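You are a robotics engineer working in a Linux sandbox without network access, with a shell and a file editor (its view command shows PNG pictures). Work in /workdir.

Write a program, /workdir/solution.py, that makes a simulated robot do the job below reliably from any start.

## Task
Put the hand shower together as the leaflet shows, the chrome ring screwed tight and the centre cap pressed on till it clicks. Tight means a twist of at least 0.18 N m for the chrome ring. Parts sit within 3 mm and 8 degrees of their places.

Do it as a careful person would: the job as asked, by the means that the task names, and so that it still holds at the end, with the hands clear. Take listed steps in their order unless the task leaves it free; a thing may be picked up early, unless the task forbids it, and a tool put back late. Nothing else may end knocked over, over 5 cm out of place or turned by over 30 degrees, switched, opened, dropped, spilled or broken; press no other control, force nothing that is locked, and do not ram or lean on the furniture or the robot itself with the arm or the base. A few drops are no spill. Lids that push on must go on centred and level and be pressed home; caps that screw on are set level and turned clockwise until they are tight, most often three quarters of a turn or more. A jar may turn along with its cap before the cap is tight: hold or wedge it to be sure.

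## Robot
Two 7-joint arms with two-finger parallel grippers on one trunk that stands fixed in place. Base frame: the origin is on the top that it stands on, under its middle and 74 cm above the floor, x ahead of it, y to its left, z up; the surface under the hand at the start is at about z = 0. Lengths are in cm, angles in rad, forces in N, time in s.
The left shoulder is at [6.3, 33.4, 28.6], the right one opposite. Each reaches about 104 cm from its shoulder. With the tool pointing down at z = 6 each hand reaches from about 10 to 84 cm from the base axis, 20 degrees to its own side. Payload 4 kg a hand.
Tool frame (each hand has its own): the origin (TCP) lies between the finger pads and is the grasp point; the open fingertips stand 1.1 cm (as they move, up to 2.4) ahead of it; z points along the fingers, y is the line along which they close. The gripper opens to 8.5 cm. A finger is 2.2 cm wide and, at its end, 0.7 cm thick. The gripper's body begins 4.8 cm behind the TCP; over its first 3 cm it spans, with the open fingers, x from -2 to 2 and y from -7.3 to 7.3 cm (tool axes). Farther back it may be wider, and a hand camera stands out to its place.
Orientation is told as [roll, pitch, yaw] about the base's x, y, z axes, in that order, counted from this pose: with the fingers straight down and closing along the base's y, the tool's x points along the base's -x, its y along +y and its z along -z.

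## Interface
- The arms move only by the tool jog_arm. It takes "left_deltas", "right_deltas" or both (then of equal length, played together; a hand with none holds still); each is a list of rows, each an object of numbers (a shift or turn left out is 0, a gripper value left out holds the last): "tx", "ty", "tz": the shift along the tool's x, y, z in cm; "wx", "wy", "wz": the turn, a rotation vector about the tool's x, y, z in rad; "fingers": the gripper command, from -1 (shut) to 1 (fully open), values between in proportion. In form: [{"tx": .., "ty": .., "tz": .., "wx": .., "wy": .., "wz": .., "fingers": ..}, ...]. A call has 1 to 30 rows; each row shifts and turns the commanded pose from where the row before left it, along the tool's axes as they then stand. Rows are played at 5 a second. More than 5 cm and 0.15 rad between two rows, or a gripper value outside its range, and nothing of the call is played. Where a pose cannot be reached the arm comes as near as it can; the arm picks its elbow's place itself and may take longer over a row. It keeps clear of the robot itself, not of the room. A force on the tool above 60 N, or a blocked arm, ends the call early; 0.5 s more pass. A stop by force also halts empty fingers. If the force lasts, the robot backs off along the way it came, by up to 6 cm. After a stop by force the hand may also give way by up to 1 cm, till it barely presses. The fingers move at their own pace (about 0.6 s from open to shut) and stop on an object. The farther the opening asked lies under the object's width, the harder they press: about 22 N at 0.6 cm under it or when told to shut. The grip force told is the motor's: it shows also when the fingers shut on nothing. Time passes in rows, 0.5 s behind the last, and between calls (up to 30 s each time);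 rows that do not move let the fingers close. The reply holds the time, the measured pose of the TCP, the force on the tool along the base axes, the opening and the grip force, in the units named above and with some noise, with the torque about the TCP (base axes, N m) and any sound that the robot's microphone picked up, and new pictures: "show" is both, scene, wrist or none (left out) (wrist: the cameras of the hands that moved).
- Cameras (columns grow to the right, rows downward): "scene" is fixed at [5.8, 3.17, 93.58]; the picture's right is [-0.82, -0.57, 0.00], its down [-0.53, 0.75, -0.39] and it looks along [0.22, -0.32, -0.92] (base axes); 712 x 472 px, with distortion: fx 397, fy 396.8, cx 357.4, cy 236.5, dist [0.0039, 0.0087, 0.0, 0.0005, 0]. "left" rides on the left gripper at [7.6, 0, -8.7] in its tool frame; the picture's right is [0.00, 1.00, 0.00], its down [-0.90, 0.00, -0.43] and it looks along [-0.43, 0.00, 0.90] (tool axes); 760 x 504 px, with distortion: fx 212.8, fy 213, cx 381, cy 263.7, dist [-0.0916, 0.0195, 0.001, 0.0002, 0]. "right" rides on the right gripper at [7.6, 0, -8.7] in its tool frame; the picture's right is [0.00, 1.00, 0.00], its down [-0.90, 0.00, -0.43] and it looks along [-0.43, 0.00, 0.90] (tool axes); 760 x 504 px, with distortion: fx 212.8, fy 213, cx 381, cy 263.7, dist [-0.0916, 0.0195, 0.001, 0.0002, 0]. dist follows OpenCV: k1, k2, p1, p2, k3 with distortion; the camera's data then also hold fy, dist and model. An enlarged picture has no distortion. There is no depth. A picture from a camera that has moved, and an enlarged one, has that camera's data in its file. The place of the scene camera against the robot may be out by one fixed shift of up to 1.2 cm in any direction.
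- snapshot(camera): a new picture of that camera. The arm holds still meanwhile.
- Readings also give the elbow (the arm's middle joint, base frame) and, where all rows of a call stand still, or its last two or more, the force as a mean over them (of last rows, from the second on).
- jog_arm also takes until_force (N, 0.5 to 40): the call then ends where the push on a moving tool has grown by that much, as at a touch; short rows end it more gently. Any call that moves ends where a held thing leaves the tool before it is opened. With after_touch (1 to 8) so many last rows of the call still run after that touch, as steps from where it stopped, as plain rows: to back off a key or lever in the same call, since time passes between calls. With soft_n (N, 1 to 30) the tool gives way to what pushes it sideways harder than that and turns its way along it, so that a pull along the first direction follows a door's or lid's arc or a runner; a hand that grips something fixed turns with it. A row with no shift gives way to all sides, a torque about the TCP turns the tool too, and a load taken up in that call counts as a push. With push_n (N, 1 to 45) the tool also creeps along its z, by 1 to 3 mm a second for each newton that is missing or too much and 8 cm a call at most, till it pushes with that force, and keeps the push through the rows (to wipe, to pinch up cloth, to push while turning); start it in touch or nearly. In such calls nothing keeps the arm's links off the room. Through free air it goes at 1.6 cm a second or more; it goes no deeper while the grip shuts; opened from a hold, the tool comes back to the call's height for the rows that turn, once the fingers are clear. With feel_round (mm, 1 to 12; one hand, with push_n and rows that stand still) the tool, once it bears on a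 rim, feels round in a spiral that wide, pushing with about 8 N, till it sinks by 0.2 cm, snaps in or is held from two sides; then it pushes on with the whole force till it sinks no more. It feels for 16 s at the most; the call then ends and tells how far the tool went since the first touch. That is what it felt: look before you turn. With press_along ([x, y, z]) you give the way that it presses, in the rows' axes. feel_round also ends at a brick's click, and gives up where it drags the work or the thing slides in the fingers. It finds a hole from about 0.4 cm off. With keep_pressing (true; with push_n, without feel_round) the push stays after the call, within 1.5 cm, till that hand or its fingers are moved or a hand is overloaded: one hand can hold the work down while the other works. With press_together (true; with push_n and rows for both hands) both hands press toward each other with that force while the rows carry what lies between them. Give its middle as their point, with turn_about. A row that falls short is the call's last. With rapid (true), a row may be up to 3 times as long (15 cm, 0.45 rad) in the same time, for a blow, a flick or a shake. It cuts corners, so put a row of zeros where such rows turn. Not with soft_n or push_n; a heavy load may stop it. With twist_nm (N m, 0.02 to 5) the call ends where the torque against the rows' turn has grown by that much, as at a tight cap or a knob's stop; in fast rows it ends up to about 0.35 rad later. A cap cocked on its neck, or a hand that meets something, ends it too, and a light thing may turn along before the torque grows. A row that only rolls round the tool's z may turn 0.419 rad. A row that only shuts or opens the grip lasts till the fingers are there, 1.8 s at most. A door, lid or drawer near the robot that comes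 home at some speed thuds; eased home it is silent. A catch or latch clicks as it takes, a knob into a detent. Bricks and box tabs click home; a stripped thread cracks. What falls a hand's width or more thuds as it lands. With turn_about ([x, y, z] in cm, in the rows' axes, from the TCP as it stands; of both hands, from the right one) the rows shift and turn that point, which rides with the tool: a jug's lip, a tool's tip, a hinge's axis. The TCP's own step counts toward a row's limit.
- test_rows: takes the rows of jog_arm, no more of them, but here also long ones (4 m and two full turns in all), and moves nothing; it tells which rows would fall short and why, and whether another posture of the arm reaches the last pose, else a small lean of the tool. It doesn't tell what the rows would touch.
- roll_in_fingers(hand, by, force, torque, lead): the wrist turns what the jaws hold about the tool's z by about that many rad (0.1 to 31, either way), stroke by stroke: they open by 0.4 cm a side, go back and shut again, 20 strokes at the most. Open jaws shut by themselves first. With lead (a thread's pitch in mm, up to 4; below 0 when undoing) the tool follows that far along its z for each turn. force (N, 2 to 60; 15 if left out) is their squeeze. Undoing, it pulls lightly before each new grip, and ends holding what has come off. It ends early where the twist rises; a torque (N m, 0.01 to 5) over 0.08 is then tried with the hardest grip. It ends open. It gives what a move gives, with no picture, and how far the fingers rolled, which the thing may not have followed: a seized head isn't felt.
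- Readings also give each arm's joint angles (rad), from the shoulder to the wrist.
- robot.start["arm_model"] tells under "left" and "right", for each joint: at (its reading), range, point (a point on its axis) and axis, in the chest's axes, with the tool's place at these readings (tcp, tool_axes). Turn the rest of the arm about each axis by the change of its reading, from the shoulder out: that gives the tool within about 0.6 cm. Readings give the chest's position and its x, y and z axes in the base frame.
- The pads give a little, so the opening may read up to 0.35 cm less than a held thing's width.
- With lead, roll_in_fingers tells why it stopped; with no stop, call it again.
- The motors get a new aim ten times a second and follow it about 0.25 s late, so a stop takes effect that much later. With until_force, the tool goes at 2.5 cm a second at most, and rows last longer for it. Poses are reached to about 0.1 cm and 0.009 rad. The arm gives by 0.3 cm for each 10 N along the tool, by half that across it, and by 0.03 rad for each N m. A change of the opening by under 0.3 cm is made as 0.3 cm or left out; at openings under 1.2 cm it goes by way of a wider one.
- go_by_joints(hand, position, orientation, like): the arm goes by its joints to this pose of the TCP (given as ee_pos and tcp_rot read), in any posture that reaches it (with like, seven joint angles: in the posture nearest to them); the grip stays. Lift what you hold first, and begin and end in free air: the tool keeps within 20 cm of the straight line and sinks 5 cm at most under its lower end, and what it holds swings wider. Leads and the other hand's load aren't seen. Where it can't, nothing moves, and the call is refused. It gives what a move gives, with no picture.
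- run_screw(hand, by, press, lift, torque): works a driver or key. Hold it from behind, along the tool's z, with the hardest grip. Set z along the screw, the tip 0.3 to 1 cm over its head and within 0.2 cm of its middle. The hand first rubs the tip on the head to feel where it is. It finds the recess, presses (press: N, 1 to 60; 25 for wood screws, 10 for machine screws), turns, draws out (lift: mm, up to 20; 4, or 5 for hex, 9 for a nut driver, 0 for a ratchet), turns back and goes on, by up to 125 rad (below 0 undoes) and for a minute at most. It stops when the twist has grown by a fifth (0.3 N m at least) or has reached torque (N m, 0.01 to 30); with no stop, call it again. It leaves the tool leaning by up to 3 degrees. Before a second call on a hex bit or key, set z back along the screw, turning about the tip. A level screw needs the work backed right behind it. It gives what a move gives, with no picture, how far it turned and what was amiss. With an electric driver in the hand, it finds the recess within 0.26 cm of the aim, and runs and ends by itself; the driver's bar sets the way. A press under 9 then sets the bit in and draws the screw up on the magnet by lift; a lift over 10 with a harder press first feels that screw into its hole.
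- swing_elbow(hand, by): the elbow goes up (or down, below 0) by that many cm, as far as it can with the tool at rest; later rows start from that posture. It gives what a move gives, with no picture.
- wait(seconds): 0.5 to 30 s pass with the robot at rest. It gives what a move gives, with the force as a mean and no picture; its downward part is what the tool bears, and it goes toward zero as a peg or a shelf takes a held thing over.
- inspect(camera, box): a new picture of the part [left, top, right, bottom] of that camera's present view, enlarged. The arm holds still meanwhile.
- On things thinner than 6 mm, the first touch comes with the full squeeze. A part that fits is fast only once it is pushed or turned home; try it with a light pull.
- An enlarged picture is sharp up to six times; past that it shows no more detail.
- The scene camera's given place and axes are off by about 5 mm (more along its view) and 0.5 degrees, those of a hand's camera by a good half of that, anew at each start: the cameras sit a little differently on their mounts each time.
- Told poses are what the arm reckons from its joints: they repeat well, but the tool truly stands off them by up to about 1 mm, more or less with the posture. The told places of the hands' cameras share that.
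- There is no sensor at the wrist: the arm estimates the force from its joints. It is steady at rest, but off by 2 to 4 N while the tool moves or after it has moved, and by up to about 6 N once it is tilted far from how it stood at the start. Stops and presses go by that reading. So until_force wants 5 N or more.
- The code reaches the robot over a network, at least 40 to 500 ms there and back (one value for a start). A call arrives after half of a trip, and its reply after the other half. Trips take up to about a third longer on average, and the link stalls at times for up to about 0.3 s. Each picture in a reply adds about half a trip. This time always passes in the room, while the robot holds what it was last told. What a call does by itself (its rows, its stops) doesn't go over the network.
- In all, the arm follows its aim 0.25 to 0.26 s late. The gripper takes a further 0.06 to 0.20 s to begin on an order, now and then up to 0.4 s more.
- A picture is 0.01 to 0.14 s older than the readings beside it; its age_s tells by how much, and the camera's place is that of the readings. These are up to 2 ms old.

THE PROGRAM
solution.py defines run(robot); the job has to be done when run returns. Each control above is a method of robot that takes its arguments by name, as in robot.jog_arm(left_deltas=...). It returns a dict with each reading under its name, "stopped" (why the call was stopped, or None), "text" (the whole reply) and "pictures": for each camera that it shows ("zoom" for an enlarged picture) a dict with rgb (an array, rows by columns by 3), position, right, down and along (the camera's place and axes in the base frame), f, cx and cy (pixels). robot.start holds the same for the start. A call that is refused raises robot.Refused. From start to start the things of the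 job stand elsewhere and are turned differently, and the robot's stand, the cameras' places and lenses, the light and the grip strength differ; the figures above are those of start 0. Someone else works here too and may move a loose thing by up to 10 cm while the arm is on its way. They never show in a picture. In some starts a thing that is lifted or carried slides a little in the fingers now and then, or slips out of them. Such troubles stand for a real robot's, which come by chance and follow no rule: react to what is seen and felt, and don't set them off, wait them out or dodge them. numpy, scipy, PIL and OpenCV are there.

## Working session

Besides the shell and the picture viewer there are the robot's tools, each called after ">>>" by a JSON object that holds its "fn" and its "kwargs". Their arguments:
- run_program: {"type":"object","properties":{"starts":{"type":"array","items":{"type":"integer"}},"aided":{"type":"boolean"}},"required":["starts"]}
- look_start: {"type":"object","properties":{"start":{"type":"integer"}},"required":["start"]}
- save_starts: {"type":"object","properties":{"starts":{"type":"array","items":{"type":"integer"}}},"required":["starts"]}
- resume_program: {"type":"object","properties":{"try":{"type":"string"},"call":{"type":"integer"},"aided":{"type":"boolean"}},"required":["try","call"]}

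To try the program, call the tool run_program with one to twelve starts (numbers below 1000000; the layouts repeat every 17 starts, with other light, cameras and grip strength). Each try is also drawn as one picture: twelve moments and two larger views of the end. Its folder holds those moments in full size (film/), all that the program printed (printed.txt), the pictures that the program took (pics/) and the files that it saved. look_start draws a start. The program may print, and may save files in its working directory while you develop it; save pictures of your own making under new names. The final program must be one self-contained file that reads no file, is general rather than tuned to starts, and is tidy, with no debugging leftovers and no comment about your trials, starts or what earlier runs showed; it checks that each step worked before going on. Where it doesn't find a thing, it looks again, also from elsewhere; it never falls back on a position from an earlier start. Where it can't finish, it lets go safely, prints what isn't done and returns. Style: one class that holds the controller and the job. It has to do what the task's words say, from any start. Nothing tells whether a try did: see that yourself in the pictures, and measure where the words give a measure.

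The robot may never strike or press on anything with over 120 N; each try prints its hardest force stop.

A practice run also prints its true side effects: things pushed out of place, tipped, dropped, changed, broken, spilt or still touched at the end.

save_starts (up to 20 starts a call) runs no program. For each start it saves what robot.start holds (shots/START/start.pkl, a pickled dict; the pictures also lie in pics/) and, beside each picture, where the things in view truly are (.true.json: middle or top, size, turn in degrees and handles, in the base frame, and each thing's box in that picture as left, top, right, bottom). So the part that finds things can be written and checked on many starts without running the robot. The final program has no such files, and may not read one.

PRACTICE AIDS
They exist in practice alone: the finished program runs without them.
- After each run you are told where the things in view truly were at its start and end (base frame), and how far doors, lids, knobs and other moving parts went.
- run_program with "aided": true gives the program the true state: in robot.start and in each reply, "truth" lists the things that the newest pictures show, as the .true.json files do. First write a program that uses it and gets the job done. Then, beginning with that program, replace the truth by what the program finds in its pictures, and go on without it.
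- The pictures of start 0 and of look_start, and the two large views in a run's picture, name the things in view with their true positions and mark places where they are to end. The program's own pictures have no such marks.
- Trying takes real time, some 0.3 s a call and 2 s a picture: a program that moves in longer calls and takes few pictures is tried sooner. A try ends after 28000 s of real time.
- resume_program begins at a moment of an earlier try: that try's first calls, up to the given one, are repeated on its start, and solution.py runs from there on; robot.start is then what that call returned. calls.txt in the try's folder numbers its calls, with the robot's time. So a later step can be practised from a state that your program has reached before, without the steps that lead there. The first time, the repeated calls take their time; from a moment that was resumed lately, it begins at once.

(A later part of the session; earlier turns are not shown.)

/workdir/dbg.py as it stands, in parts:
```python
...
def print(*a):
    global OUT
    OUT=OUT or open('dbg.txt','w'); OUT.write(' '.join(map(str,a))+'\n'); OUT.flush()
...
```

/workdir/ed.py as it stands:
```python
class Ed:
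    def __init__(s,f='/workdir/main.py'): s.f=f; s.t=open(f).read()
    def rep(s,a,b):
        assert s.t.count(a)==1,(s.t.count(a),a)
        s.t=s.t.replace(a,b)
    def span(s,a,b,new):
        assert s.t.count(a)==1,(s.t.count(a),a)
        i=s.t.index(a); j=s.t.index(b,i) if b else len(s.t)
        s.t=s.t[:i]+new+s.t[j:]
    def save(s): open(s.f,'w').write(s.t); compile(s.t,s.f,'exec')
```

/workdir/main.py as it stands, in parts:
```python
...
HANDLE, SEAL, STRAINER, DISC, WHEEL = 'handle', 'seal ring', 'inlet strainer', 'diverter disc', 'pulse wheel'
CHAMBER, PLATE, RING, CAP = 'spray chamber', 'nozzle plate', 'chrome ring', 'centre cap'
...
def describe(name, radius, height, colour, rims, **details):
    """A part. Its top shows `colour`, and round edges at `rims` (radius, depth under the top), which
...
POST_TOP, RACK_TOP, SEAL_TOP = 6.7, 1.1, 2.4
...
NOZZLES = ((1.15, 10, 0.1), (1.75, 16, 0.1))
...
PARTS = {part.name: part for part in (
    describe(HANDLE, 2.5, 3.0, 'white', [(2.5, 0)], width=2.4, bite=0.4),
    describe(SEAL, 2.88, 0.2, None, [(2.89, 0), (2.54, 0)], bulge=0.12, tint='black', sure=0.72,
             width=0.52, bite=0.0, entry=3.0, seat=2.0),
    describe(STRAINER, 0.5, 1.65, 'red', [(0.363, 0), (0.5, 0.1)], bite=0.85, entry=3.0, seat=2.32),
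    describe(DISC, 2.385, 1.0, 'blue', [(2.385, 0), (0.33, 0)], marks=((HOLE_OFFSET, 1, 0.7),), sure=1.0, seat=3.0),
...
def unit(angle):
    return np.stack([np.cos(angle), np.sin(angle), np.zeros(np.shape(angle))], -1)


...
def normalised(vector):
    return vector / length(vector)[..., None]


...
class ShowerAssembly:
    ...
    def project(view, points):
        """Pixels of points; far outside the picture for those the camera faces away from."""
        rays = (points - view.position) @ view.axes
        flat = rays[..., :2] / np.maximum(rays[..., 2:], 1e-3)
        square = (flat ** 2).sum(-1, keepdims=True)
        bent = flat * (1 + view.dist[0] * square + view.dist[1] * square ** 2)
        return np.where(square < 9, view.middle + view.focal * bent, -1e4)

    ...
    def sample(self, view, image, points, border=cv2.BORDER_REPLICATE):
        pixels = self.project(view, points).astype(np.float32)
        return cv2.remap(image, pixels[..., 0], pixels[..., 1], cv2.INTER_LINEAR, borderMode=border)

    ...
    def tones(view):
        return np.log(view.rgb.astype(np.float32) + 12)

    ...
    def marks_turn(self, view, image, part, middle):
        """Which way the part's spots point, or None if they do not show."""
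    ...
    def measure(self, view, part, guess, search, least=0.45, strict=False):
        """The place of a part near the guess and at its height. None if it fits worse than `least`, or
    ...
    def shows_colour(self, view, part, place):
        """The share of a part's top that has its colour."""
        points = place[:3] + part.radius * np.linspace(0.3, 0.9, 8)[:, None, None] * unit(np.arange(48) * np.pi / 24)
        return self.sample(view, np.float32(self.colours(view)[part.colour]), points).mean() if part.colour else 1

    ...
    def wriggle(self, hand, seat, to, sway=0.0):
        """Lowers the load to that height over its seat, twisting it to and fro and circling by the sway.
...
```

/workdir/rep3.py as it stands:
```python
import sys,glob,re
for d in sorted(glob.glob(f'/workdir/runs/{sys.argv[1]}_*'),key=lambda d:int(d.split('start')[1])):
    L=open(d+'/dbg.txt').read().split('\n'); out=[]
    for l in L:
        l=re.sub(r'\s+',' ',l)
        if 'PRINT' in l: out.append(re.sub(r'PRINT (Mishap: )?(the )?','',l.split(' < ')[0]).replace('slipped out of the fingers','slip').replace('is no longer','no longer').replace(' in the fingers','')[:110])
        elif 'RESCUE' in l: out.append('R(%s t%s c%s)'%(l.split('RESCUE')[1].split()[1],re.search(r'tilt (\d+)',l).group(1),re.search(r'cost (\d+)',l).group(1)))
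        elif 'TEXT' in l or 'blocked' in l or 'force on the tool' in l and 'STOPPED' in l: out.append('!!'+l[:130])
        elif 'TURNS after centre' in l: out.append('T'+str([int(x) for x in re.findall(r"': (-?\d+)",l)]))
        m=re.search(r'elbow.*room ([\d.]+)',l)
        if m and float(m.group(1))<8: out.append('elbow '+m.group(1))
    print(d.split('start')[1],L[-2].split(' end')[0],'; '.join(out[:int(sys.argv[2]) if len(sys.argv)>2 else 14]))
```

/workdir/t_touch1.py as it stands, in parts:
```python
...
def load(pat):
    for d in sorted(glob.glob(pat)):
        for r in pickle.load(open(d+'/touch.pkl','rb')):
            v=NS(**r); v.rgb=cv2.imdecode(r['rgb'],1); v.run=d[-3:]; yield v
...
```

>>> {"fn": "run_program", "kwargs": {"starts": [163,167,158], "aided": true}}

```text
start 163: the program ran to its end; ended at 752 s after 493 calls; force stops 0; side effects: none; picture: runs/069_start163/film.png
truly, at the start (base frame, cm): shower handle middle [27.8, -27.2, 3.4], turned 158.0 degrees; seal ring middle [17.7, 19.0, 1.3], turned -47.0 degrees; inlet strainer middle [8.4, 3.0, 0.8], turned 144.0 degrees; diverter disc middle [19.6, 2.7, 0.5], turned 115.0 degrees; pulse wheel middle [44.1, -2.0, 0.5], turned -90.0 degrees; spray chamber middle [31.8, -6.7, 0.7], turned 10.0 degrees; nozzle plate middle [23.3, 13.4, 1.4], turned -45.0 degrees; chrome ring middle [55.8, -16.7, 1.8], turned 27.0 degrees; centre cap middle [50.7, -31.1, 0.6], turned 29.0 degrees; leaflet middle [56.0, 15.5, 13.3], turned -47.0 degrees
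truly, at the end (base frame, cm): shower handle middle [28.6, -27.4, 3.4], turned 160.0 degrees; seal ring middle [36.1, -30.1, 2.2], turned 111.0 degrees; diverter disc middle [36.2, -30.1, 3.5], turned 160.0 degrees; pulse wheel middle [36.2, -30.1, 4.5], turned -117.0 degrees; spray chamber middle [36.1, -30.1, 4.7], turned 157.0 degrees; nozzle plate middle [36.2, -30.1, 5.6], turned -24.0 degrees; chrome ring middle [36.1, -30.2, 4.6], turned 50.0 degrees; centre cap middle [50.7, -31.1, 0.6], turned 29.0 degrees

start 167: the program ran to its end; ended at 595 s after 347 calls; force stops 0; side effects: none; picture: runs/069_start167/film.png
truly, at the start (base frame, cm): shower handle middle [36.7, -12.5, 3.4], turned -53.0 degrees; seal ring middle [21.1, 14.7, 1.3], turned -45.0 degrees; inlet strainer middle [33.3, -20.4, 0.8], turned -1.0 degrees; diverter disc middle [32.0, 6.3, 0.5], turned -85.0 degrees; pulse wheel middle [18.1, -18.6, 0.5], turned 174.0 degrees; spray chamber middle [52.9, -13.2, 0.7], turned -137.0 degrees; nozzle plate middle [26.9, 10.2, 1.4], turned -42.0 degrees; chrome ring middle [41.1, 2.0, 1.8], turned 20.0 degrees; centre cap middle [51.9, -27.2, 0.6], turned 164.0 degrees; leaflet middle [52.1, 17.0, 13.3], turned -51.0 degrees
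truly, at the end (base frame, cm): shower handle middle [36.7, -12.2, 3.4], turned -56.0 degrees; seal ring middle [32.1, -5.5, 2.2], turned -59.0 degrees; inlet strainer middle [31.3, -4.4, 3.1], turned 40.0 degrees; diverter disc middle [32.1, -5.5, 3.5], turned -56.0 degrees; pulse wheel middle [32.1, -5.5, 4.5], turned 168.0 degrees; spray chamber middle [32.1, -5.5, 4.7], turned -56.0 degrees; nozzle plate middle [32.1, -5.6, 5.6], turned -55.0 degrees; chrome ring middle [32.1, -5.5, 4.6], turned 27.0 degrees; centre cap middle [51.9, -27.2, 0.6], turned 164.0 degrees; leaflet middle [52.1, 17.0, 13.3], turned -51.0 degrees

start 158: the program ran to its end; ended at 772 s after 449 calls; force stops 0; side effects: none; picture: runs/069_start158/film.png
truly, at the start (base frame, cm): shower handle middle [45.1, -11.6, 3.4], turned -6.0 degrees; seal ring middle [14.0, 6.0, 1.3], turned 0.0 degrees; inlet strainer middle [49.5, 10.1, 0.8], turned 117.0 degrees; diverter disc middle [28.4, -2.7, 0.5], turned 125.0 degrees; pulse wheel middle [40.5, 12.1, 0.5], turned 152.0 degrees; spray chamber middle [58.6, -1.7, 0.7], turned -94.0 degrees; nozzle plate middle [22.3, 6.6, 1.4], turned 2.0 degrees; chrome ring middle [60.8, 12.4, 1.8], turned -104.0 degrees; centre cap middle [61.8, -13.4, 0.6], turned 56.0 degrees; leaflet middle [45.9, 28.9, 13.3], turned 4.0 degrees
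truly, at the end (base frame, cm): shower handle middle [44.1, -22.0, 3.4], turned -60.0 degrees; seal ring middle [40.1, -15.0, 2.2], turned -36.0 degrees; diverter disc middle [40.1, -15.1, 3.5], turned -62.0 degrees; pulse wheel middle [40.1, -15.1, 4.5], turned 160.0 degrees; spray chamber middle [40.1, -15.1, 4.7], turned -59.0 degrees; nozzle plate middle [40.1, -15.1, 5.6], turned -59.0 degrees; chrome ring middle [40.1, -15.1, 4.6], turned -104.0 degrees; centre cap middle [61.8, -13.4, 0.6], turned 56.0 degrees; leaflet middle [45.9, 28.9, 13.3], turned 4.0 degrees
```

```bash
cd /workdir && cp main.py solution.py; python3 rep3.py 069 12 | cut -c1-400; for k in 163 167 158; do echo == $k; grep " RT " runs/069_start$k/dbg.txt | sed 's/  */ /g' | cut -c1-170 | head -18; done
```

```text
158 [449 t771] fingers missed the seal ring. grasp:1150; handle has been moved to an awkward place. approach_head:1307
163 [493 t752] spray chamber is not on its seat. fit_next:1523; R(chamber t35 c3); spray chamber no longer under the fingers. take:1168; R(chamber t179 c2); R(chamber t178 c7)
167 [347 t594] spray chamber slip. check_load:1196
== 163
[477 t733] RT [0, 0, -2, -2] h 160.0 [28.5, -27.4] ring [36.2, -30.1, 9.3] 0 50.0 plate [36.0, -30.2, 5.6] True [-1.2, -0.4, 1.5] 5.81
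[478 t734] RT [0, 0, -2, -2] h 160.0 [28.5, -27.4] ring [36.1, -30.2, 8.8] 0 50.0 plate [36.0, -30.2, 5.6] True [-0.4, -0.5, 2.3] 5.81
[479 t735] RT [0, 0, -2, -2] h 160.0 [28.5, -27.4] ring [36.2, -30.2, 8.3] 0 50.0 plate [36.0, -30.2, 5.6] True [-0.7, -0.5, 2.9] 5.81
[480 t736] RT [0, 0, -2, -2] h 160.0 [28.5, -27.4] ring [36.1, -30.2, 7.9] 0 50.0 plate [36.0, -30.2, 5.6] True [0.1, -1.1, 2.6] 5.81
[481 t738] RT [0, 0, -2, -2] h 160.0 [28.5, -27.4] ring [36.2, -30.2, 7.3] 0 50.0 plate [36.0, -30.2, 5.6] True [-0.4, -1.1, 2.1] 5.81
[482 t739] RT [0, 0, -2, -2] h 160.0 [28.5, -27.4] ring [36.1, -30.2, 6.7] 0 50.0 plate [36.0, -30.2, 5.6] True [0.5, -1.6, 1.9] 5.81
[483 t741] RT [0, 0, -2, -2] h 160.0 [28.5, -27.4] ring [36.2, -30.2, 6.1] 0 50.0 plate [36.0, -30.2, 5.6] True [1.0, -0.1, 2.1] 5.81
[484 t743] RT [0, 0, -2, -2] h 160.0 [28.5, -27.4] ring [36.1, -30.2, 5.5] 0 50.0 plate [36.1, -30.2, 5.6] True [0.0, 0.2, 1.7] 5.81
[485 t744] RT [0, -7, -3, -4] h 160.0 [28.6, -27.4] ring [36.1, -30.2, 4.8] 1 50.0 plate [36.1, -30.1, 5.6] True [-0.5, 0.5, 1.6] 5.81
[486 t746] RT [0, -7, -3, -4] h 160.0 [28.6, -27.4] ring [36.1, -30.2, 4.7] 1 50.0 plate [36.1, -30.2, 5.6] True [0.0, 0.1, 2.3] 5.81
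[487 t747] RT [0, -7, -3, -4] h 160.0 [28.6, -27.4] ring [36.1, -30.2, 4.6] 0 50.0 plate [36.2, -30.1, 5.6] True [-0.1, 0.1, 1.8] 6.53
[488 t748] RT [0, -7, -3, -4] h 160.0 [28.6, -27.4] ring [36.1, -30.2, 4.6] 0 50.0 plate [36.2, -30.1, 5.6] True [-0.1, -0.3, -1.1] 6.53
[489 t749] RT [0, -7, -3, -4] h 160.0 [28.6, -27.4] ring [36.1, -30.2, 4.6] 0 50.0 plate [36.2, -30.1, 5.6] True [-0.9, 0.2, -1.7] 6.53
[490 t750] RT [0, -7, -3, -4] h 160.0 [28.6, -27.4] ring [36.1, -30.2, 4.6] 0 50.0 plate [36.2, -30.1, 5.6] True [-0.2, -0.8, 2.2] 6.53
[492 t752] RT [0, -7, -3, -4] h 160.0 [28.6, -27.4] ring [36.1, -30.2, 4.6] 0 50.0 plate [36.2, -30.1, 5.6] True [0.9, 0.6, 0.8] 6.53
== 167
[331 t571] RT [0, -1, -1, 0] h -55.0 [36.7, -12.2] ring [32.0, -5.5, 9.2] 0 25.0 plate [32.1, -5.6, 5.6] True [-0.6, -2.0, 1.6] 5.71
[332 t572] RT [0, -1, -1, 0] h -55.0 [36.7, -12.2] ring [32.2, -5.5, 8.7] 0 25.0 plate [32.1, -5.6, 5.6] True [-0.5, -2.1, 2.1] 5.71
[333 t574] RT [0, -1, -1, 0] h -55.0 [36.7, -12.2] ring [32.1, -5.6, 8.1] 0 25.0 plate [32.1, -5.6, 5.6] True [0.1, -1.9, 1.8] 5.71
[334 t575] RT [0, -1, -1, 0] h -55.0 [36.7, -12.2] ring [32.1, -5.5, 7.7] 0 25.0 plate [32.1, -5.6, 5.6] True [-1.4, -2.0, 2.1] 5.71
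[335 t577] RT [0, -1, -1, 0] h -55.0 [36.7, -12.2] ring [32.1, -5.5, 7.2] 0 25.0 plate [32.1, -5.6, 5.6] True [-0.7, -1.5, 3.5] 5.71
[336 t579] RT [0, -1, -1, 0] h -55.0 [36.7, -12.2] ring [32.1, -5.5, 6.6] 0 25.0 plate [32.1, -5.6, 5.6] True [0.3, -2.7, 1.5] 5.71
[337 t580] RT [0, -1, -1, 0] h -55.0 [36.7, -12.2] ring [32.1, -5.5, 6.0] 0 25.0 plate [32.1, -5.6, 5.6] True [-0.8, -1.2, 2.3] 5.71
[338 t582] RT [0, -1, -1, 0] h -55.0 [36.7, -12.2] ring [32.2, -5.5, 5.4] 0 25.0 plate [32.1, -5.6, 5.6] True [0.0, -1.7, 1.7] 5.71
[339 t584] RT [0, -2, -1, 0] h -55.0 [36.7, -12.2] ring [32.1, -5.6, 4.7] 2 26.0 plate [32.1, -5.6, 5.6] True [-0.3, -1.9, 1.7] 5.71
[340 t586] RT [1, -1, 0, 1] h -56.0 [36.7, -12.2] ring [32.1, -5.5, 4.6] 0 27.0 plate [32.1, -5.6, 5.6] True [-1.3, -2.8, 3.8] 5.68
[341 t588] RT [0, -1, 0, 1] h -56.0 [36.7, -12.2] ring [32.1, -5.5, 4.6] 0 27.0 plate [32.1, -5.6, 5.6] True [-0.4, -2.2, 2.7] 6.44
[342 t589] RT [0, -1, 0, 1] h -56.0 [36.7, -12.2] ring [32.1, -5.5, 4.6] 0 27.0 plate [32.1, -5.6, 5.6] True [0.5, -1.7, 1.5] 6.44
[343 t591] RT [0, -1, 0, 1] h -56.0 [36.7, -12.2] ring [32.1, -5.5, 4.6] 0 27.0 plate [32.1, -5.6, 5.6] True [-0.6, -1.7, 1.2] 6.44
[344 t592] RT [0, -1, 0, 1] h -56.0 [36.7, -12.2] ring [32.1, -5.5, 4.6] 0 27.0 plate [32.1, -5.6, 5.6] True [0.1, -2.3, 1.7] 6.44
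[346 t594] RT [0, -1, 0, 1] h -56.0 [36.7, -12.2] ring [32.1, -5.5, 4.6] 0 27.0 plate [32.1, -5.6, 5.6] True [0.3, -1.6, 1.7] 6.44
== 158
[433 t749] RT [-1, 0, 0, 1] h -60.0 [44.0, -22.1] ring [40.0, -15.0, 9.4] 0 -104.0 plate [40.0, -15.1, 5.6] True [2.1, -0.9, 0.8] 5.8
[434 t750] RT [-1, 0, 0, 1] h -60.0 [44.0, -22.1] ring [40.0, -15.0, 8.9] 0 -104.0 plate [40.0, -15.1, 5.6] True [2.0, -0.7, 1.6] 5.8
[435 t752] RT [-1, 0, 0, 1] h -60.0 [44.0, -22.1] ring [40.2, -15.0, 8.4] 0 -104.0 plate [40.0, -15.1, 5.6] True [1.1, -0.6, 0.7] 5.8
[436 t753] RT [-1, 0, 0, 1] h -60.0 [44.0, -22.1] ring [40.1, -15.0, 8.0] 0 -104.0 plate [40.0, -15.1, 5.6] True [2.1, -1.1, 1.7] 5.8
[437 t755] RT [-1, 0, 0, 1] h -60.0 [44.0, -22.1] ring [40.1, -15.0, 7.4] 0 -104.0 plate [40.0, -15.1, 5.6] True [2.6, -1.3, 2.8] 5.8
[438 t756] RT [-1, 0, 0, 1] h -60.0 [44.0, -22.1] ring [40.1, -15.0, 6.8] 0 -104.0 plate [40.0, -15.1, 5.6] True [2.9, -0.8, 2.1] 5.8
[439 t758] RT [-1, 0, 0, 1] h -60.0 [44.0, -22.1] ring [40.1, -15.1, 6.2] 0 -104.0 plate [40.0, -15.1, 5.6] True [0.9, -0.4, 2.5] 5.8
[440 t760] RT [-1, 0, 0, 1] h -60.0 [44.0, -22.1] ring [40.1, -15.1, 5.6] 0 -104.0 plate [40.0, -15.1, 5.6] True [1.7, -1.1, 1.6] 5.8
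[441 t762] RT [-1, 0, 0, 1] h -60.0 [44.0, -22.1] ring [40.1, -15.0, 4.9] 0 -104.0 plate [40.0, -15.1, 5.6] True [-0.4, -1.3, 0.4] 5.8
[442 t764] RT [-2, -5, 1, 1] h -60.0 [44.1, -22.0] ring [40.1, -15.1, 4.7] 0 -104.0 plate [40.1, -15.1, 5.6] True [-2.4, -1.8, 3.4] 5.8
[443 t766] RT [-2, -5, 1, 1] h -60.0 [44.1, -22.0] ring [40.1, -15.1, 4.6] 0 -104.0 plate [40.1, -15.1, 5.6] True [-2.1, -1.7, 1.0] 6.53
[444 t767] RT [-2, -5, 1, 1] h -60.0 [44.1, -22.0] ring [40.1, -15.1, 4.6] 0 -104.0 plate [40.1, -15.1, 5.6] True [-0.6, -1.2, 2.2] 6.53
[445 t768] RT [-2, -5, 1, 1] h -60.0 [44.1, -22.0] ring [40.1, -15.1, 4.6] 0 -104.0 plate [40.1, -15.1, 5.6] True [0.7, -1.4, 1.8] 6.53
[446 t769] RT [-2, -5, 1, 1] h -60.0 [44.1, -22.0] ring [40.1, -15.1, 4.6] 0 -104.0 plate [40.1, -15.1, 5.6] True [0.1, -2.9, 1.8] 6.53
[448 t771] RT [-2, -5, 1, 1] h -60.0 [44.1, -22.0] ring [40.1, -15.1, 4.6] 0 -104.0 plate [40.1, -15.1, 5.6] True [-0.2, -0.6, 0.5] 6.53
```

```bash
cd /workdir && for d in 069_start163 067_start135; do echo == $d; n=$(grep -n "is not on its seat" runs/$d/dbg.txt | head -1 | cut -d: -f1); sed -n "$((n-17)),$((n+1))p" runs/$d/dbg.txt | grep -v "straighten\|parking" | sed 's/  */ /g' | cut -c1-190; done; echo; cat runs/06[4-9]_*/dbg.txt | grep wriggle | python3 -c "
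import sys,re,collections
C=collections.defaultdict(list)
for l in sys.stdin:
    n,s,a,b=re.search(r'wriggle (\S+) sway (\S+) to (\S+) got (\S+)',l).groups(); C[n,s].append(round(float(b)-float(a),2))
for k,v in sorted(C.items()): print(k,len(v),sorted(v)[-9:])"
```

```text
== 069_start163
[214 t295] sight spray chamber [0.99] [31.88 -6.65 1.3 0.17] moved 0.13 err [ 0.08 0.05 -0. 0. ] tilt 0
[217 t299] lower to 2.36 got 2.37 [-0.3, -0.9, 0.5] 
[221 t304] grasp width 4.63
[221 t304] took [-0.03 0. 0.95 5.24 0. ] 4.63 [31.88 -6.65 2.26 -0.87 0. ] [0.1, -1.2, 0.5]
[224 t307] locate_head handle [0.97, 1.0] [ 35.84 -30.24 4. 5.9 ] moved 0.00 err [ 0.02 -0.05 1. -0.92] tilt 0
[226 t309] measure_load spray chamber [0.82] [ 35.95 -30.12 10.31 -6.67] moved 0.05 err [ 0.05 -0.02 0.01 -0. ] tilt 0
[226 t309] load change [-0.16 0. 0.01 0.01 0. ]
[231 t319] wriggle chamber sway 0.15 to 2.10 got 2.29 miss [0.01 0.01] [-0.3, -1.1, -0.5] 
[232 t324] wriggle chamber sway 0.0 to 1.20 got 1.66 miss [-0.06 -0.02] [0.0, -0.2, 5.3] 
[233 t330] wriggle chamber sway 0.0 to 1.20 got 1.65 miss [ 0.05 -0.12] [1.0, -1.3, 5.2] 
[234 t335] wriggle chamber sway 0.0 to 1.20 got 1.66 miss [ 0.04 -0.18] [1.3, -1.5, 5.2] 
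[235 t340] wriggle chamber sway 0.0 to 1.20 got 1.65 miss [ 0.04 -0.25] [0.4, -1.5, 4.2] 
[237 t343] lower to 5.86 got 7.93 [0.3, -1.1, 1.1] TOUCH
[238 t346] press 8 [ 35.94 -30.72 7.93 -1.42 0. ] [0.1, -0.4, 7.7] [0.02, -0.06, -0.19] 4.63
[245 t353] lies_flat spray chamber [0.26] None [ 35.84 -30.24 5.3 5.9 ] 
[245 t353] lies_flat spray chamber [0.39] None [ 35.84 -30.24 5.3 5.9 ] 
[245 t353] seat spray chamber False NOTSEATED true [36.2, -31.4, 5.6] tilt 34 foot 3.2
PRINT Mishap: the spray chamber is not on its seat. fit_next:1523 < insist:1550
[245 t353] free_hands {'spray chamber': ([36.2, -31.4, 5.6], 34, -16.0)}
== 067_start135
[398 t636] seat spray chamber True true [36.3, 15.9, 4.7] tilt 0 foot 4.0
[398 t636] TURNS after spray chamber handle -30.0 {'disc': -3, 'wheel': -1, 'chamber': -1} z 4.7 tilt 0
[398 t636] === fit nozzle plate
[398 t636] take left nozzle plate [0. 0. 1.75 3.93 0. ]
[403 t645] sight nozzle plate [0.79, 0.98, 0.98] [44.09 -0.13 0.45 0.61] moved 0.02 err [-0.01 -0.03 -0.05 0. ] tilt 0
[406 t649] lower to 2.30 got 2.24 [-0.2, -1.3, 0.3] 
[409 t654] grasp width 4.81
[409 t654] took [0.03 0. 1.75 3.93 0. ] 4.81 [44.09 -0.13 2.2 -1.75 0. ] [-0.8, -0.5, 0.0]
[413 t661] locate_head handle [0.88, 0.98] [36.34 15.84 5.3 2.6 ] moved 0.01 err [ 0.02 -0.08 2.3 -1.03] tilt 0
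[415 t663] measure_load nozzle plate [0.97] [36.42 15.84 9.23 -3.68] moved 0.04 err [ 0.02 -0.06 -0.07 0. ] tilt 0
[415 t663] load change [-0.1 0.01 -0. 0. 0. ]
[420 t673] wriggle plate sway 0.15 to 0.80 got 0.75 miss [-0.02 -0.02] [-0.3, -0.2, -0.6] 
[422 t677] lower to 7.10 got 7.46 [-0.8, 0.2, 1.8] TOUCH
[429 t683] lies_flat nozzle plate [0.9] [36.5 15.86 5.75 2.6 ] moved 0.16 err [ 0. -0.04 -0.05 0. ] tilt 0
[429 t683] lies_flat nozzle plate [0.98] None [36.34 15.84 5.75 2.6 ] 
[429 t683] seat nozzle plate False NOTSEATED true [36.5, 15.9, 5.6] tilt 0 foot 5.3
PRINT Mishap: the nozzle plate is not on its seat. fit_next:1523 < insist:1550
[429 t683] free_hands {}
Traceback (most recent call last):
  File "<string>", line 5, in <module>
    n,s,a,b=re.search(r'wriggle (\S+) sway (\S+) to (\S+) got (\S+)',l).groups(); C[n,s].append(round(float(b)-float(a),2))
            ^^^^^^^^^^^^^^^^^^^^^^^^^^^^^^^^^^^^^^^^^^^^^^^^^^^^^^^^^^^^^^^^^^
AttributeError: 'NoneType' object has no attribute 'groups'
```

```bash
cd /workdir && python3 - <<'E'
import glob,re,collections,numpy as np
C=collections.defaultdict(list)
for d in sorted(glob.glob('runs/0*_start*')):
    k=int(d.split('/')[-1][:3])
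    if not 44<=k<=51: continue
    try: L=open(d+'/dbg.txt').read().split('\n')
    except OSError: continue
    n=0
    for l in L:
        if '=== fit' in l: cur=l.split('=== fit ')[1].strip()
        if 'load change' in l: n=1
        m=re.search(r'lower to (\S+) got (\S+)',l)
        if n and m: C[cur].append(round(float(m.group(2))-float(m.group(1))-.4,1)); n=0
for k,v in C.items(): print(k,sorted(collections.Counter(v).items()))
E
cat > chk_plate.py <<'E'
import sys,pickle,cv2,numpy as np
sys.path.insert(0,'/workdir')
from main import *
s=ShowerAssembly.__new__(ShowerAssembly); ims=[]
for v in pickle.load(open('runs/067_start135/log.pkl','rb')):
    for by,part,guess,search,a,p in v['calls']:
        if by=='lies_flat' and part.name==PLATE and guess[2]>5 and 420<v['n']<436:
            w=SimpleNamespace(**dict(v,rgb=cv2.imdecode(v['rgb'],1)))
            q=s.measure(w,part,guess,search); print(v['n'],p is None,s.shows_colour(w,part,q),s.marks_turn(w,s.tones(w),part,q[:3]))
            px=s.project(w,q[:3]+1.45*unit(np.arange(6.0))).astype(int); print(w.rgb[px[:,1],px[:,0]].tolist())
            ims.append(cv2.resize(w.rgb[...,::-1],(400,400)))
cv2.imwrite('v/a.png',np.hstack(ims))
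E
python3 chk_plate.py
```

```text
seal ring [(-0.5, 3), (-0.4, 40), (-0.3, 4)]
inlet strainer [(-0.1, 8), (-0.0, 15), (0.5, 2), (0.6, 13), (0.7, 6)]
diverter disc [(-0.1, 2), (-0.0, 11), (0.1, 1), (0.9, 1), (3.5, 2), (3.6, 15), (3.7, 5)]
pulse wheel [(-0.1, 1), (-0.0, 12), (2.4, 3), (2.5, 6), (2.6, 12), (2.7, 2)]
spray chamber [(-0.1, 2), (-0.0, 7), (1.4, 2), (1.5, 13), (1.6, 11), (1.7, 2)]
nozzle plate [(0.0, 4), (1.1, 2), (1.2, 13), (1.3, 19), (1.4, 3)]
chrome ring [(-0.1, 19), (-0.0, 7), (0.1, 4), (0.2, 2), (2.8, 1), (2.9, 1)]
centre cap [(-0.1, 2), (0.0, 11), (0.1, 1), (0.4, 1), (0.5, 15), (0.6, 4)]
429 False 0.06643168 5.742133239061344
[[122, 113, 93], [149, 138, 118], [104, 97, 78], [130, 119, 99], [126, 115, 95], [120, 110, 92]]
429 True 0.06643168 5.742133239061344
[[122, 113, 93], [149, 138, 118], [104, 97, 78], [130, 119, 99], [126, 115, 95], [120, 110, 92]]
```

View /workdir/v/a.png

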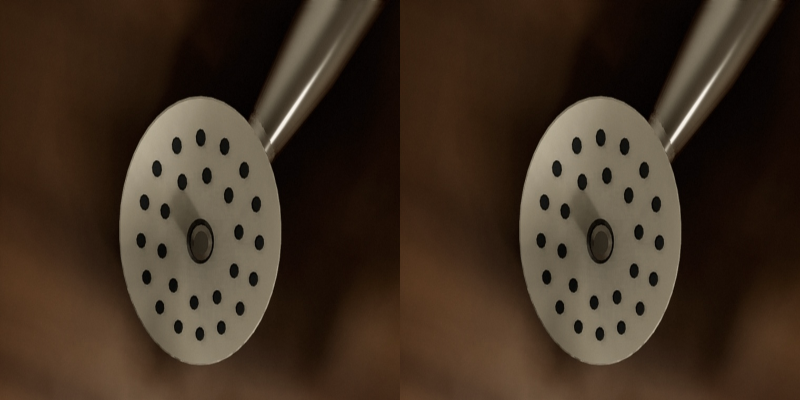

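```bash
cd /workdir && cat > chk_col2.py <<'E'
import sys,glob,pickle,collections,cv2,numpy as np
sys.path.insert(0,'/workdir')
from main import *
from multiprocessing import Pool
s=ShowerAssembly.__new__(ShowerAssembly)
def job(f):
    out=[]
    for v in pickle.load(open(f,'rb')):
        done=set()
        for by,part,guess,search,a,p in v['calls']:
            if by=='top_end' or p is None or part.name in done or by=='calibrate': continue
            done.add(part.name)
            kind=part.colour if part.colour else part.name
            if kind not in('white','blue','green',RING): continue
            w=SimpleNamespace(**dict(v,rgb=cv2.imdecode(v['rgb'],1)))
            rgb=cv2.GaussianBlur(w.rgb.astype(np.float32),None,1.0)+4
            light,red,yellow=np.log(rgb.mean(-1)),np.log(rgb[...,0]/rgb[...,1]),np.log(rgb[...,1]/rgb[...,2])
            im=np.float32(np.dstack([abs(red)+abs(yellow),light,light-np.median(light)]))
            ring=np.linspace(0.3,0.9,8)[:,None,None]*unit(np.arange(48)*np.pi/24)
            out.append((kind,by,f,s.sample(w,im,p[:3]+part.radius*ring).reshape(-1,3)))
            if by=='sight' and part.name in(DISC,CHAMBER): out.append(('wood',by,f,s.sample(w,im,p[:3]+3.4*normalised(ring[-1:])).reshape(-1,3)))
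    return out
if __name__=='__main__':
    fs=[f for f in sorted(glob.glob('runs/0[456]*_start*/log.pkl')) if int(f[5:8])>=44]
    R=sum(Pool(4).map(job,fs),[]); pickle.dump(R,open('col.pkl','wb'))
    for name,fn in (('old',lambda x:(x[:,0]<.24)&(x[:,1]>4.75)),('.34/4.4',lambda x:(x[:,0]<.34)&(x[:,1]>4.4)),('.36/4.3',lambda x:(x[:,0]<.36)&(x[:,1]>4.3)),('rel',lambda x:(x[:,0]<.24)&(x[:,1]>4.75)|(x[:,0]<.38)&(x[:,2]>.4))):
        C=collections.defaultdict(list)
        for k,by,f,x in R: C[k].append(fn(x).mean())
        print(name,'white',len(C['white']),np.sort(C['white'])[[0,1,2,5,10,20]].round(2),{k:(round(np.mean(np.array(v)>.15),2),len(v)) for k,v in C.items() if k!='white'})
E
python3 chk_col2.py
```

```text
old white 844 [0.04 0.07 0.16 0.28 0.37 0.46] {'blue': (np.float64(0.0), 482), 'green': (np.float64(0.0), 435), 'chrome ring': (np.float64(0.68), 295), 'wood': (np.float64(0.03), 170)}
.34/4.4 white 844 [0.59 0.61 0.71 0.77 0.8  0.83] {'blue': (np.float64(0.02), 482), 'green': (np.float64(0.04), 435), 'chrome ring': (np.float64(0.96), 295), 'wood': (np.float64(0.19), 170)}
.36/4.3 white 844 [0.71 0.71 0.78 0.8  0.81 0.84] {'blue': (np.float64(0.03), 482), 'green': (np.float64(0.05), 435), 'chrome ring': (np.float64(0.99), 295), 'wood': (np.float64(0.23), 170)}
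rel white 844 [0.47 0.49 0.6  0.66 0.72 0.77] {'blue': (np.float64(0.03), 482), 'green': (np.float64(0.05), 435), 'chrome ring': (np.float64(0.84), 295), 'wood': (np.float64(0.03), 170)}
```

```bash
cd /workdir && cat runs/06[4-9]_*/dbg.txt | grep "wriggle .* sway" | python3 -c "
import sys,re,collections
C=collections.defaultdict(list)
for l in sys.stdin:
    n,s,a,b=re.search(r'wriggle (\S+) sway (\S+) to (\S+) got (\S+)',l).groups(); C[n,s].append(round(float(b)-float(a),2))
for k,v in sorted(C.items()): print(k,len(v),sorted(v)[-9:])"
python3 - <<'E'
from ed import Ed
e=Ed()
e.rep("""    The fingers take it `width` apart and reach down to `bite` over its bottom. Going on, its
    bottom meets the head at the height `entry`, and it is let go of at `seat`.\"\"\"""",
"""    The fingers take it `width` apart and reach down to `bite` over its bottom. Going on, its
    bottom is at the height `entry` when it meets the head, and at `seat` when it is let go of.\"\"\"""")
e.rep("describe(HANDLE, 2.5, 3.0, 'white',","describe(HANDLE, 2.5, 3.0, 'pale',")
e.rep("""marks=NOZZLES, hollow=1.85, sure=0.72, seat=4.0),""","""marks=NOZZLES, hollow=1.85, sure=0.72,
             entry=5.7, seat=4.0),""")
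e.rep("""describe(PLATE, 2.39, 0.45, 'white', [(2.39, 0), (0.4, 0)], marks=NOZZLES, width=4.7, bite=0.03, seat=5.3),""",
"""describe(PLATE, 2.39, 0.45, 'pale', [(2.39, 0), (0.4, 0)], marks=NOZZLES, tint='white', width=4.7, bite=0.03,
             seat=5.3),""")
e.rep("""        dark = (red + yellow < 0.28) & (light < 4.9) | (light < 3.2)
""","""        dark = (red + yellow < 0.28) & (light < 4.9) | (light < 3.2)
        white = (abs(red) + abs(yellow) < 0.24) & (light > 4.75)
        shaded_white = (red > 0) & (red + abs(yellow) < 0.38) & (light > np.median(light) + 0.4)
""")
e.rep("""                'white': (abs(red) + abs(yellow) < 0.24) & (light > 4.75),
""","""                'white': white,
                'pale': white | shaded_white,
""")
e.rep("""        name = self.held[hand].name
        top = POST_TOP - PARTS[name].seat
""","""        name = self.held[hand].name
        top = PARTS[name].entry - PARTS[name].seat
""")
e.rep("""            for sway in (0.15, 0.22):
                if high > top - 0.4:
                    high = self.wriggle(hand, seat, top - 0.6, sway)
            if high < top - 0.25:
                break
""","""            for depth, sway in ((0.6, 0.15), (0.8, 0.22)):
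                if high > top - 0.4:
                    high = self.wriggle(hand, seat, top - depth, sway)
            if high <= top - 0.4:
                break
""")
e.save()
E
awk 'length>120' main.py; sed -n '/def thread/,/def seen_on_seat/p' main.py
```

```text
('chamber', '0.0') 42 [0.29, 0.39, 0.45, 0.45, 0.46, 0.46, 0.46, 0.49, 0.5]
('chamber', '0.15') 34 [0.12, 0.12, 0.12, 0.13, 0.14, 0.14, 0.16, 0.19, 0.22]
('chamber', '0.22') 1 [0.21]
('disc', '0.0') 28 [0.07, 0.08, 0.09, 0.1, 0.1, 0.1, 0.1, 0.11, 0.14]
('disc', '0.15') 28 [0.1, 0.1, 0.1, 0.12, 0.13, 0.14, 0.15, 0.15, 0.17]
('plate', '0.15') 28 [0.13, 0.14, 0.15, 0.16, 0.17, 0.17, 0.19, 0.37, 0.37]
('plate', '0.22') 2 [-0.09, 0.17]
('wheel', '0.0') 30 [0.03, 0.03, 0.04, 0.05, 0.05, 0.07, 0.09, 0.13, 0.14]
('wheel', '0.15') 30 [0.09, 0.1, 0.11, 0.12, 0.16, 0.17, 0.19, 0.2, 0.36]
('wheel', '0.22') 2 [0.18, 0.24]
    def thread(self, hand):
        """Works the load onto the post, on which it jams easily, and most of the way down.
        Returns the pose that has the load on its seat."""
        name = self.held[hand].name
        top = PARTS[name].entry - PARTS[name].seat
        for _ in range(4):
            seat = self.approach_head(hand)
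            pose, high = self.line_up(hand, seat), top
            for depth, sway in ((0.6, 0.15), (0.8, 0.22)):
                if high > top - 0.4:
                    high = self.wriggle(hand, seat, top - depth, sway)
            if high <= top - 0.4:
                break
            self.back_off(hand)
        else:
            raise RuntimeError(f'the {name} does not go onto the post')
        for _ in range(4):
            if high > 1.4:
                high = self.wriggle(hand, seat, 1.2)
        self.move(hand, raised(pose, high))
        return pose

    def put_on(self, hand):
        """Brings the load onto its seat and lets go of it there. A part that has caught on the post or on the thread
        is let go of even if it stops early, as it would take the handle along."""
        name = self.held[hand].name
        pose = self.thread(hand) if name in ON_POST else self.line_up(hand, self.approach_head(hand))
        pose[2] += SEAL_DROP * (name == SEAL)
        high = self.lower(hand, pose[2] - 0.4 * (name != SEAL)) - pose[2]
        for feel in ({}, {'feel_round': 1.5}, {'feel_round': 3})[:1 if name in ON_POST else 3]:
            if high > (0.45 if feel else 0.2) and name != SEAL:
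                self.press(hand, [{}] * 10, push_n=8, press_along=list(-tool_axes(pose)[2]), **feel)
                high = self.aim[hand][2] - pose[2]
        if high > (2.0 if name == RING else 0.5) and name not in ON_POST:
            raise RuntimeError(f'the {name} stops {high:.1f} cm above its seat')
        self.release(hand)

    def seen_on_seat(self, name, askew=0.13):
```

```bash
cd /workdir && ls && diff main.py main_v14.py; wc -l main.py; cat stub.py
```

```text
__pycache__
an1.py
an2.py
cal5.npy
cfg.json
chk_col.py
chk_col2.py
chk_plate.py
col.pkl
dbg.py
dev0.py
dev1.py
dev2.py
dev3.py
e1.py
e14.py
e2.py
ed.py
exp031.py
exp035.py
exp_arm.py
exp_desc.py
exp_drop.py
exp_drop2.py
exp_move.py
exp_move2.py
exp_peek.py
exp_pull.py
exp_ring.py
exp_small.py
exp_str.py
exp_touch.py
lay.py
main.py
main_old1.py
main_old2.py
main_v1.py
main_v10.py
main_v11.py
main_v12.py
main_v13.py
main_v14.py
main_v2.py
main_v3.py
main_v4.py
main_v5.py
main_v6.py
main_v7.py
main_v8.py
main_v9.py
mont.py
pics
rep.py
rep2.py
rep3.py
rep_aim.py
rep_feel.py
rep_feel2.py
rep_ins.py
runs
shots
solution.py
start0
stub.py
t_all.py
t_c2.py
t_cand.py
t_close.py
t_fall.py
t_jam.py
t_junk.py
t_lay.py
t_marks.py
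t_meas.py
t_mis.py
t_obl.py
t_pics.py
t_plan.py
t_rect.py
t_room.py
t_seat.py
t_space.py
t_syn.py
t_tmp.py
t_touch0.py
t_touch1.py
t_wall.py
t_wheel.py
t_wide.py
t_wm.py
t_x.py
v
32c32
<     bottom is at the height `entry` when it meets the head, and at `seat` when it is let go of."""
---
>     bottom meets the head at the height `entry`, and it is let go of at `seat`."""
54c54
<     describe(HANDLE, 2.5, 3.0, 'pale', [(2.5, 0)], width=2.4, bite=0.4),
---
>     describe(HANDLE, 2.5, 3.0, 'white', [(2.5, 0)], width=2.4, bite=0.4),
61,64c61,62
<     describe(CHAMBER, 2.385, 1.3, 'green', [(2.385, 0), (0.4, 0)], marks=NOZZLES, hollow=1.85, sure=0.72,
<              entry=5.7, seat=4.0),
<     describe(PLATE, 2.39, 0.45, 'pale', [(2.39, 0), (0.4, 0)], marks=NOZZLES, tint='white', width=4.7, bite=0.03,
<              seat=5.3),
---
>     describe(CHAMBER, 2.385, 1.3, 'green', [(2.385, 0), (0.4, 0)], marks=NOZZLES, hollow=1.85, sure=0.72, seat=4.0),
>     describe(PLATE, 2.39, 0.45, 'white', [(2.39, 0), (0.4, 0)], marks=NOZZLES, width=4.7, bite=0.03, seat=5.3),
530,531d527
<         white = (abs(red) + abs(yellow) < 0.24) & (light > 4.75)
<         shaded_white = (red > 0) & (red + abs(yellow) < 0.38) & (light > np.median(light) + 0.4)
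533,534c529
<                 'white': white,
<                 'pale': white | shaded_white,
---
>                 'white': (abs(red) + abs(yellow) < 0.24) & (light > 4.75),
1356c1351
<         top = PARTS[name].entry - PARTS[name].seat
---
>         top = POST_TOP - PARTS[name].seat
1360c1355
<             for depth, sway in ((0.6, 0.15), (0.8, 0.22)):
---
>             for sway in (0.15, 0.22):
1362,1363c1357,1358
<                     high = self.wriggle(hand, seat, top - depth, sway)
<             if high <= top - 0.4:
---
>                     high = self.wriggle(hand, seat, top - 0.6, sway)
>             if high < top - 0.25:
1583 main.py
import sys; sys.path.insert(0,'/workdir')
from dbg import go
def run(robot): go(robot)
```

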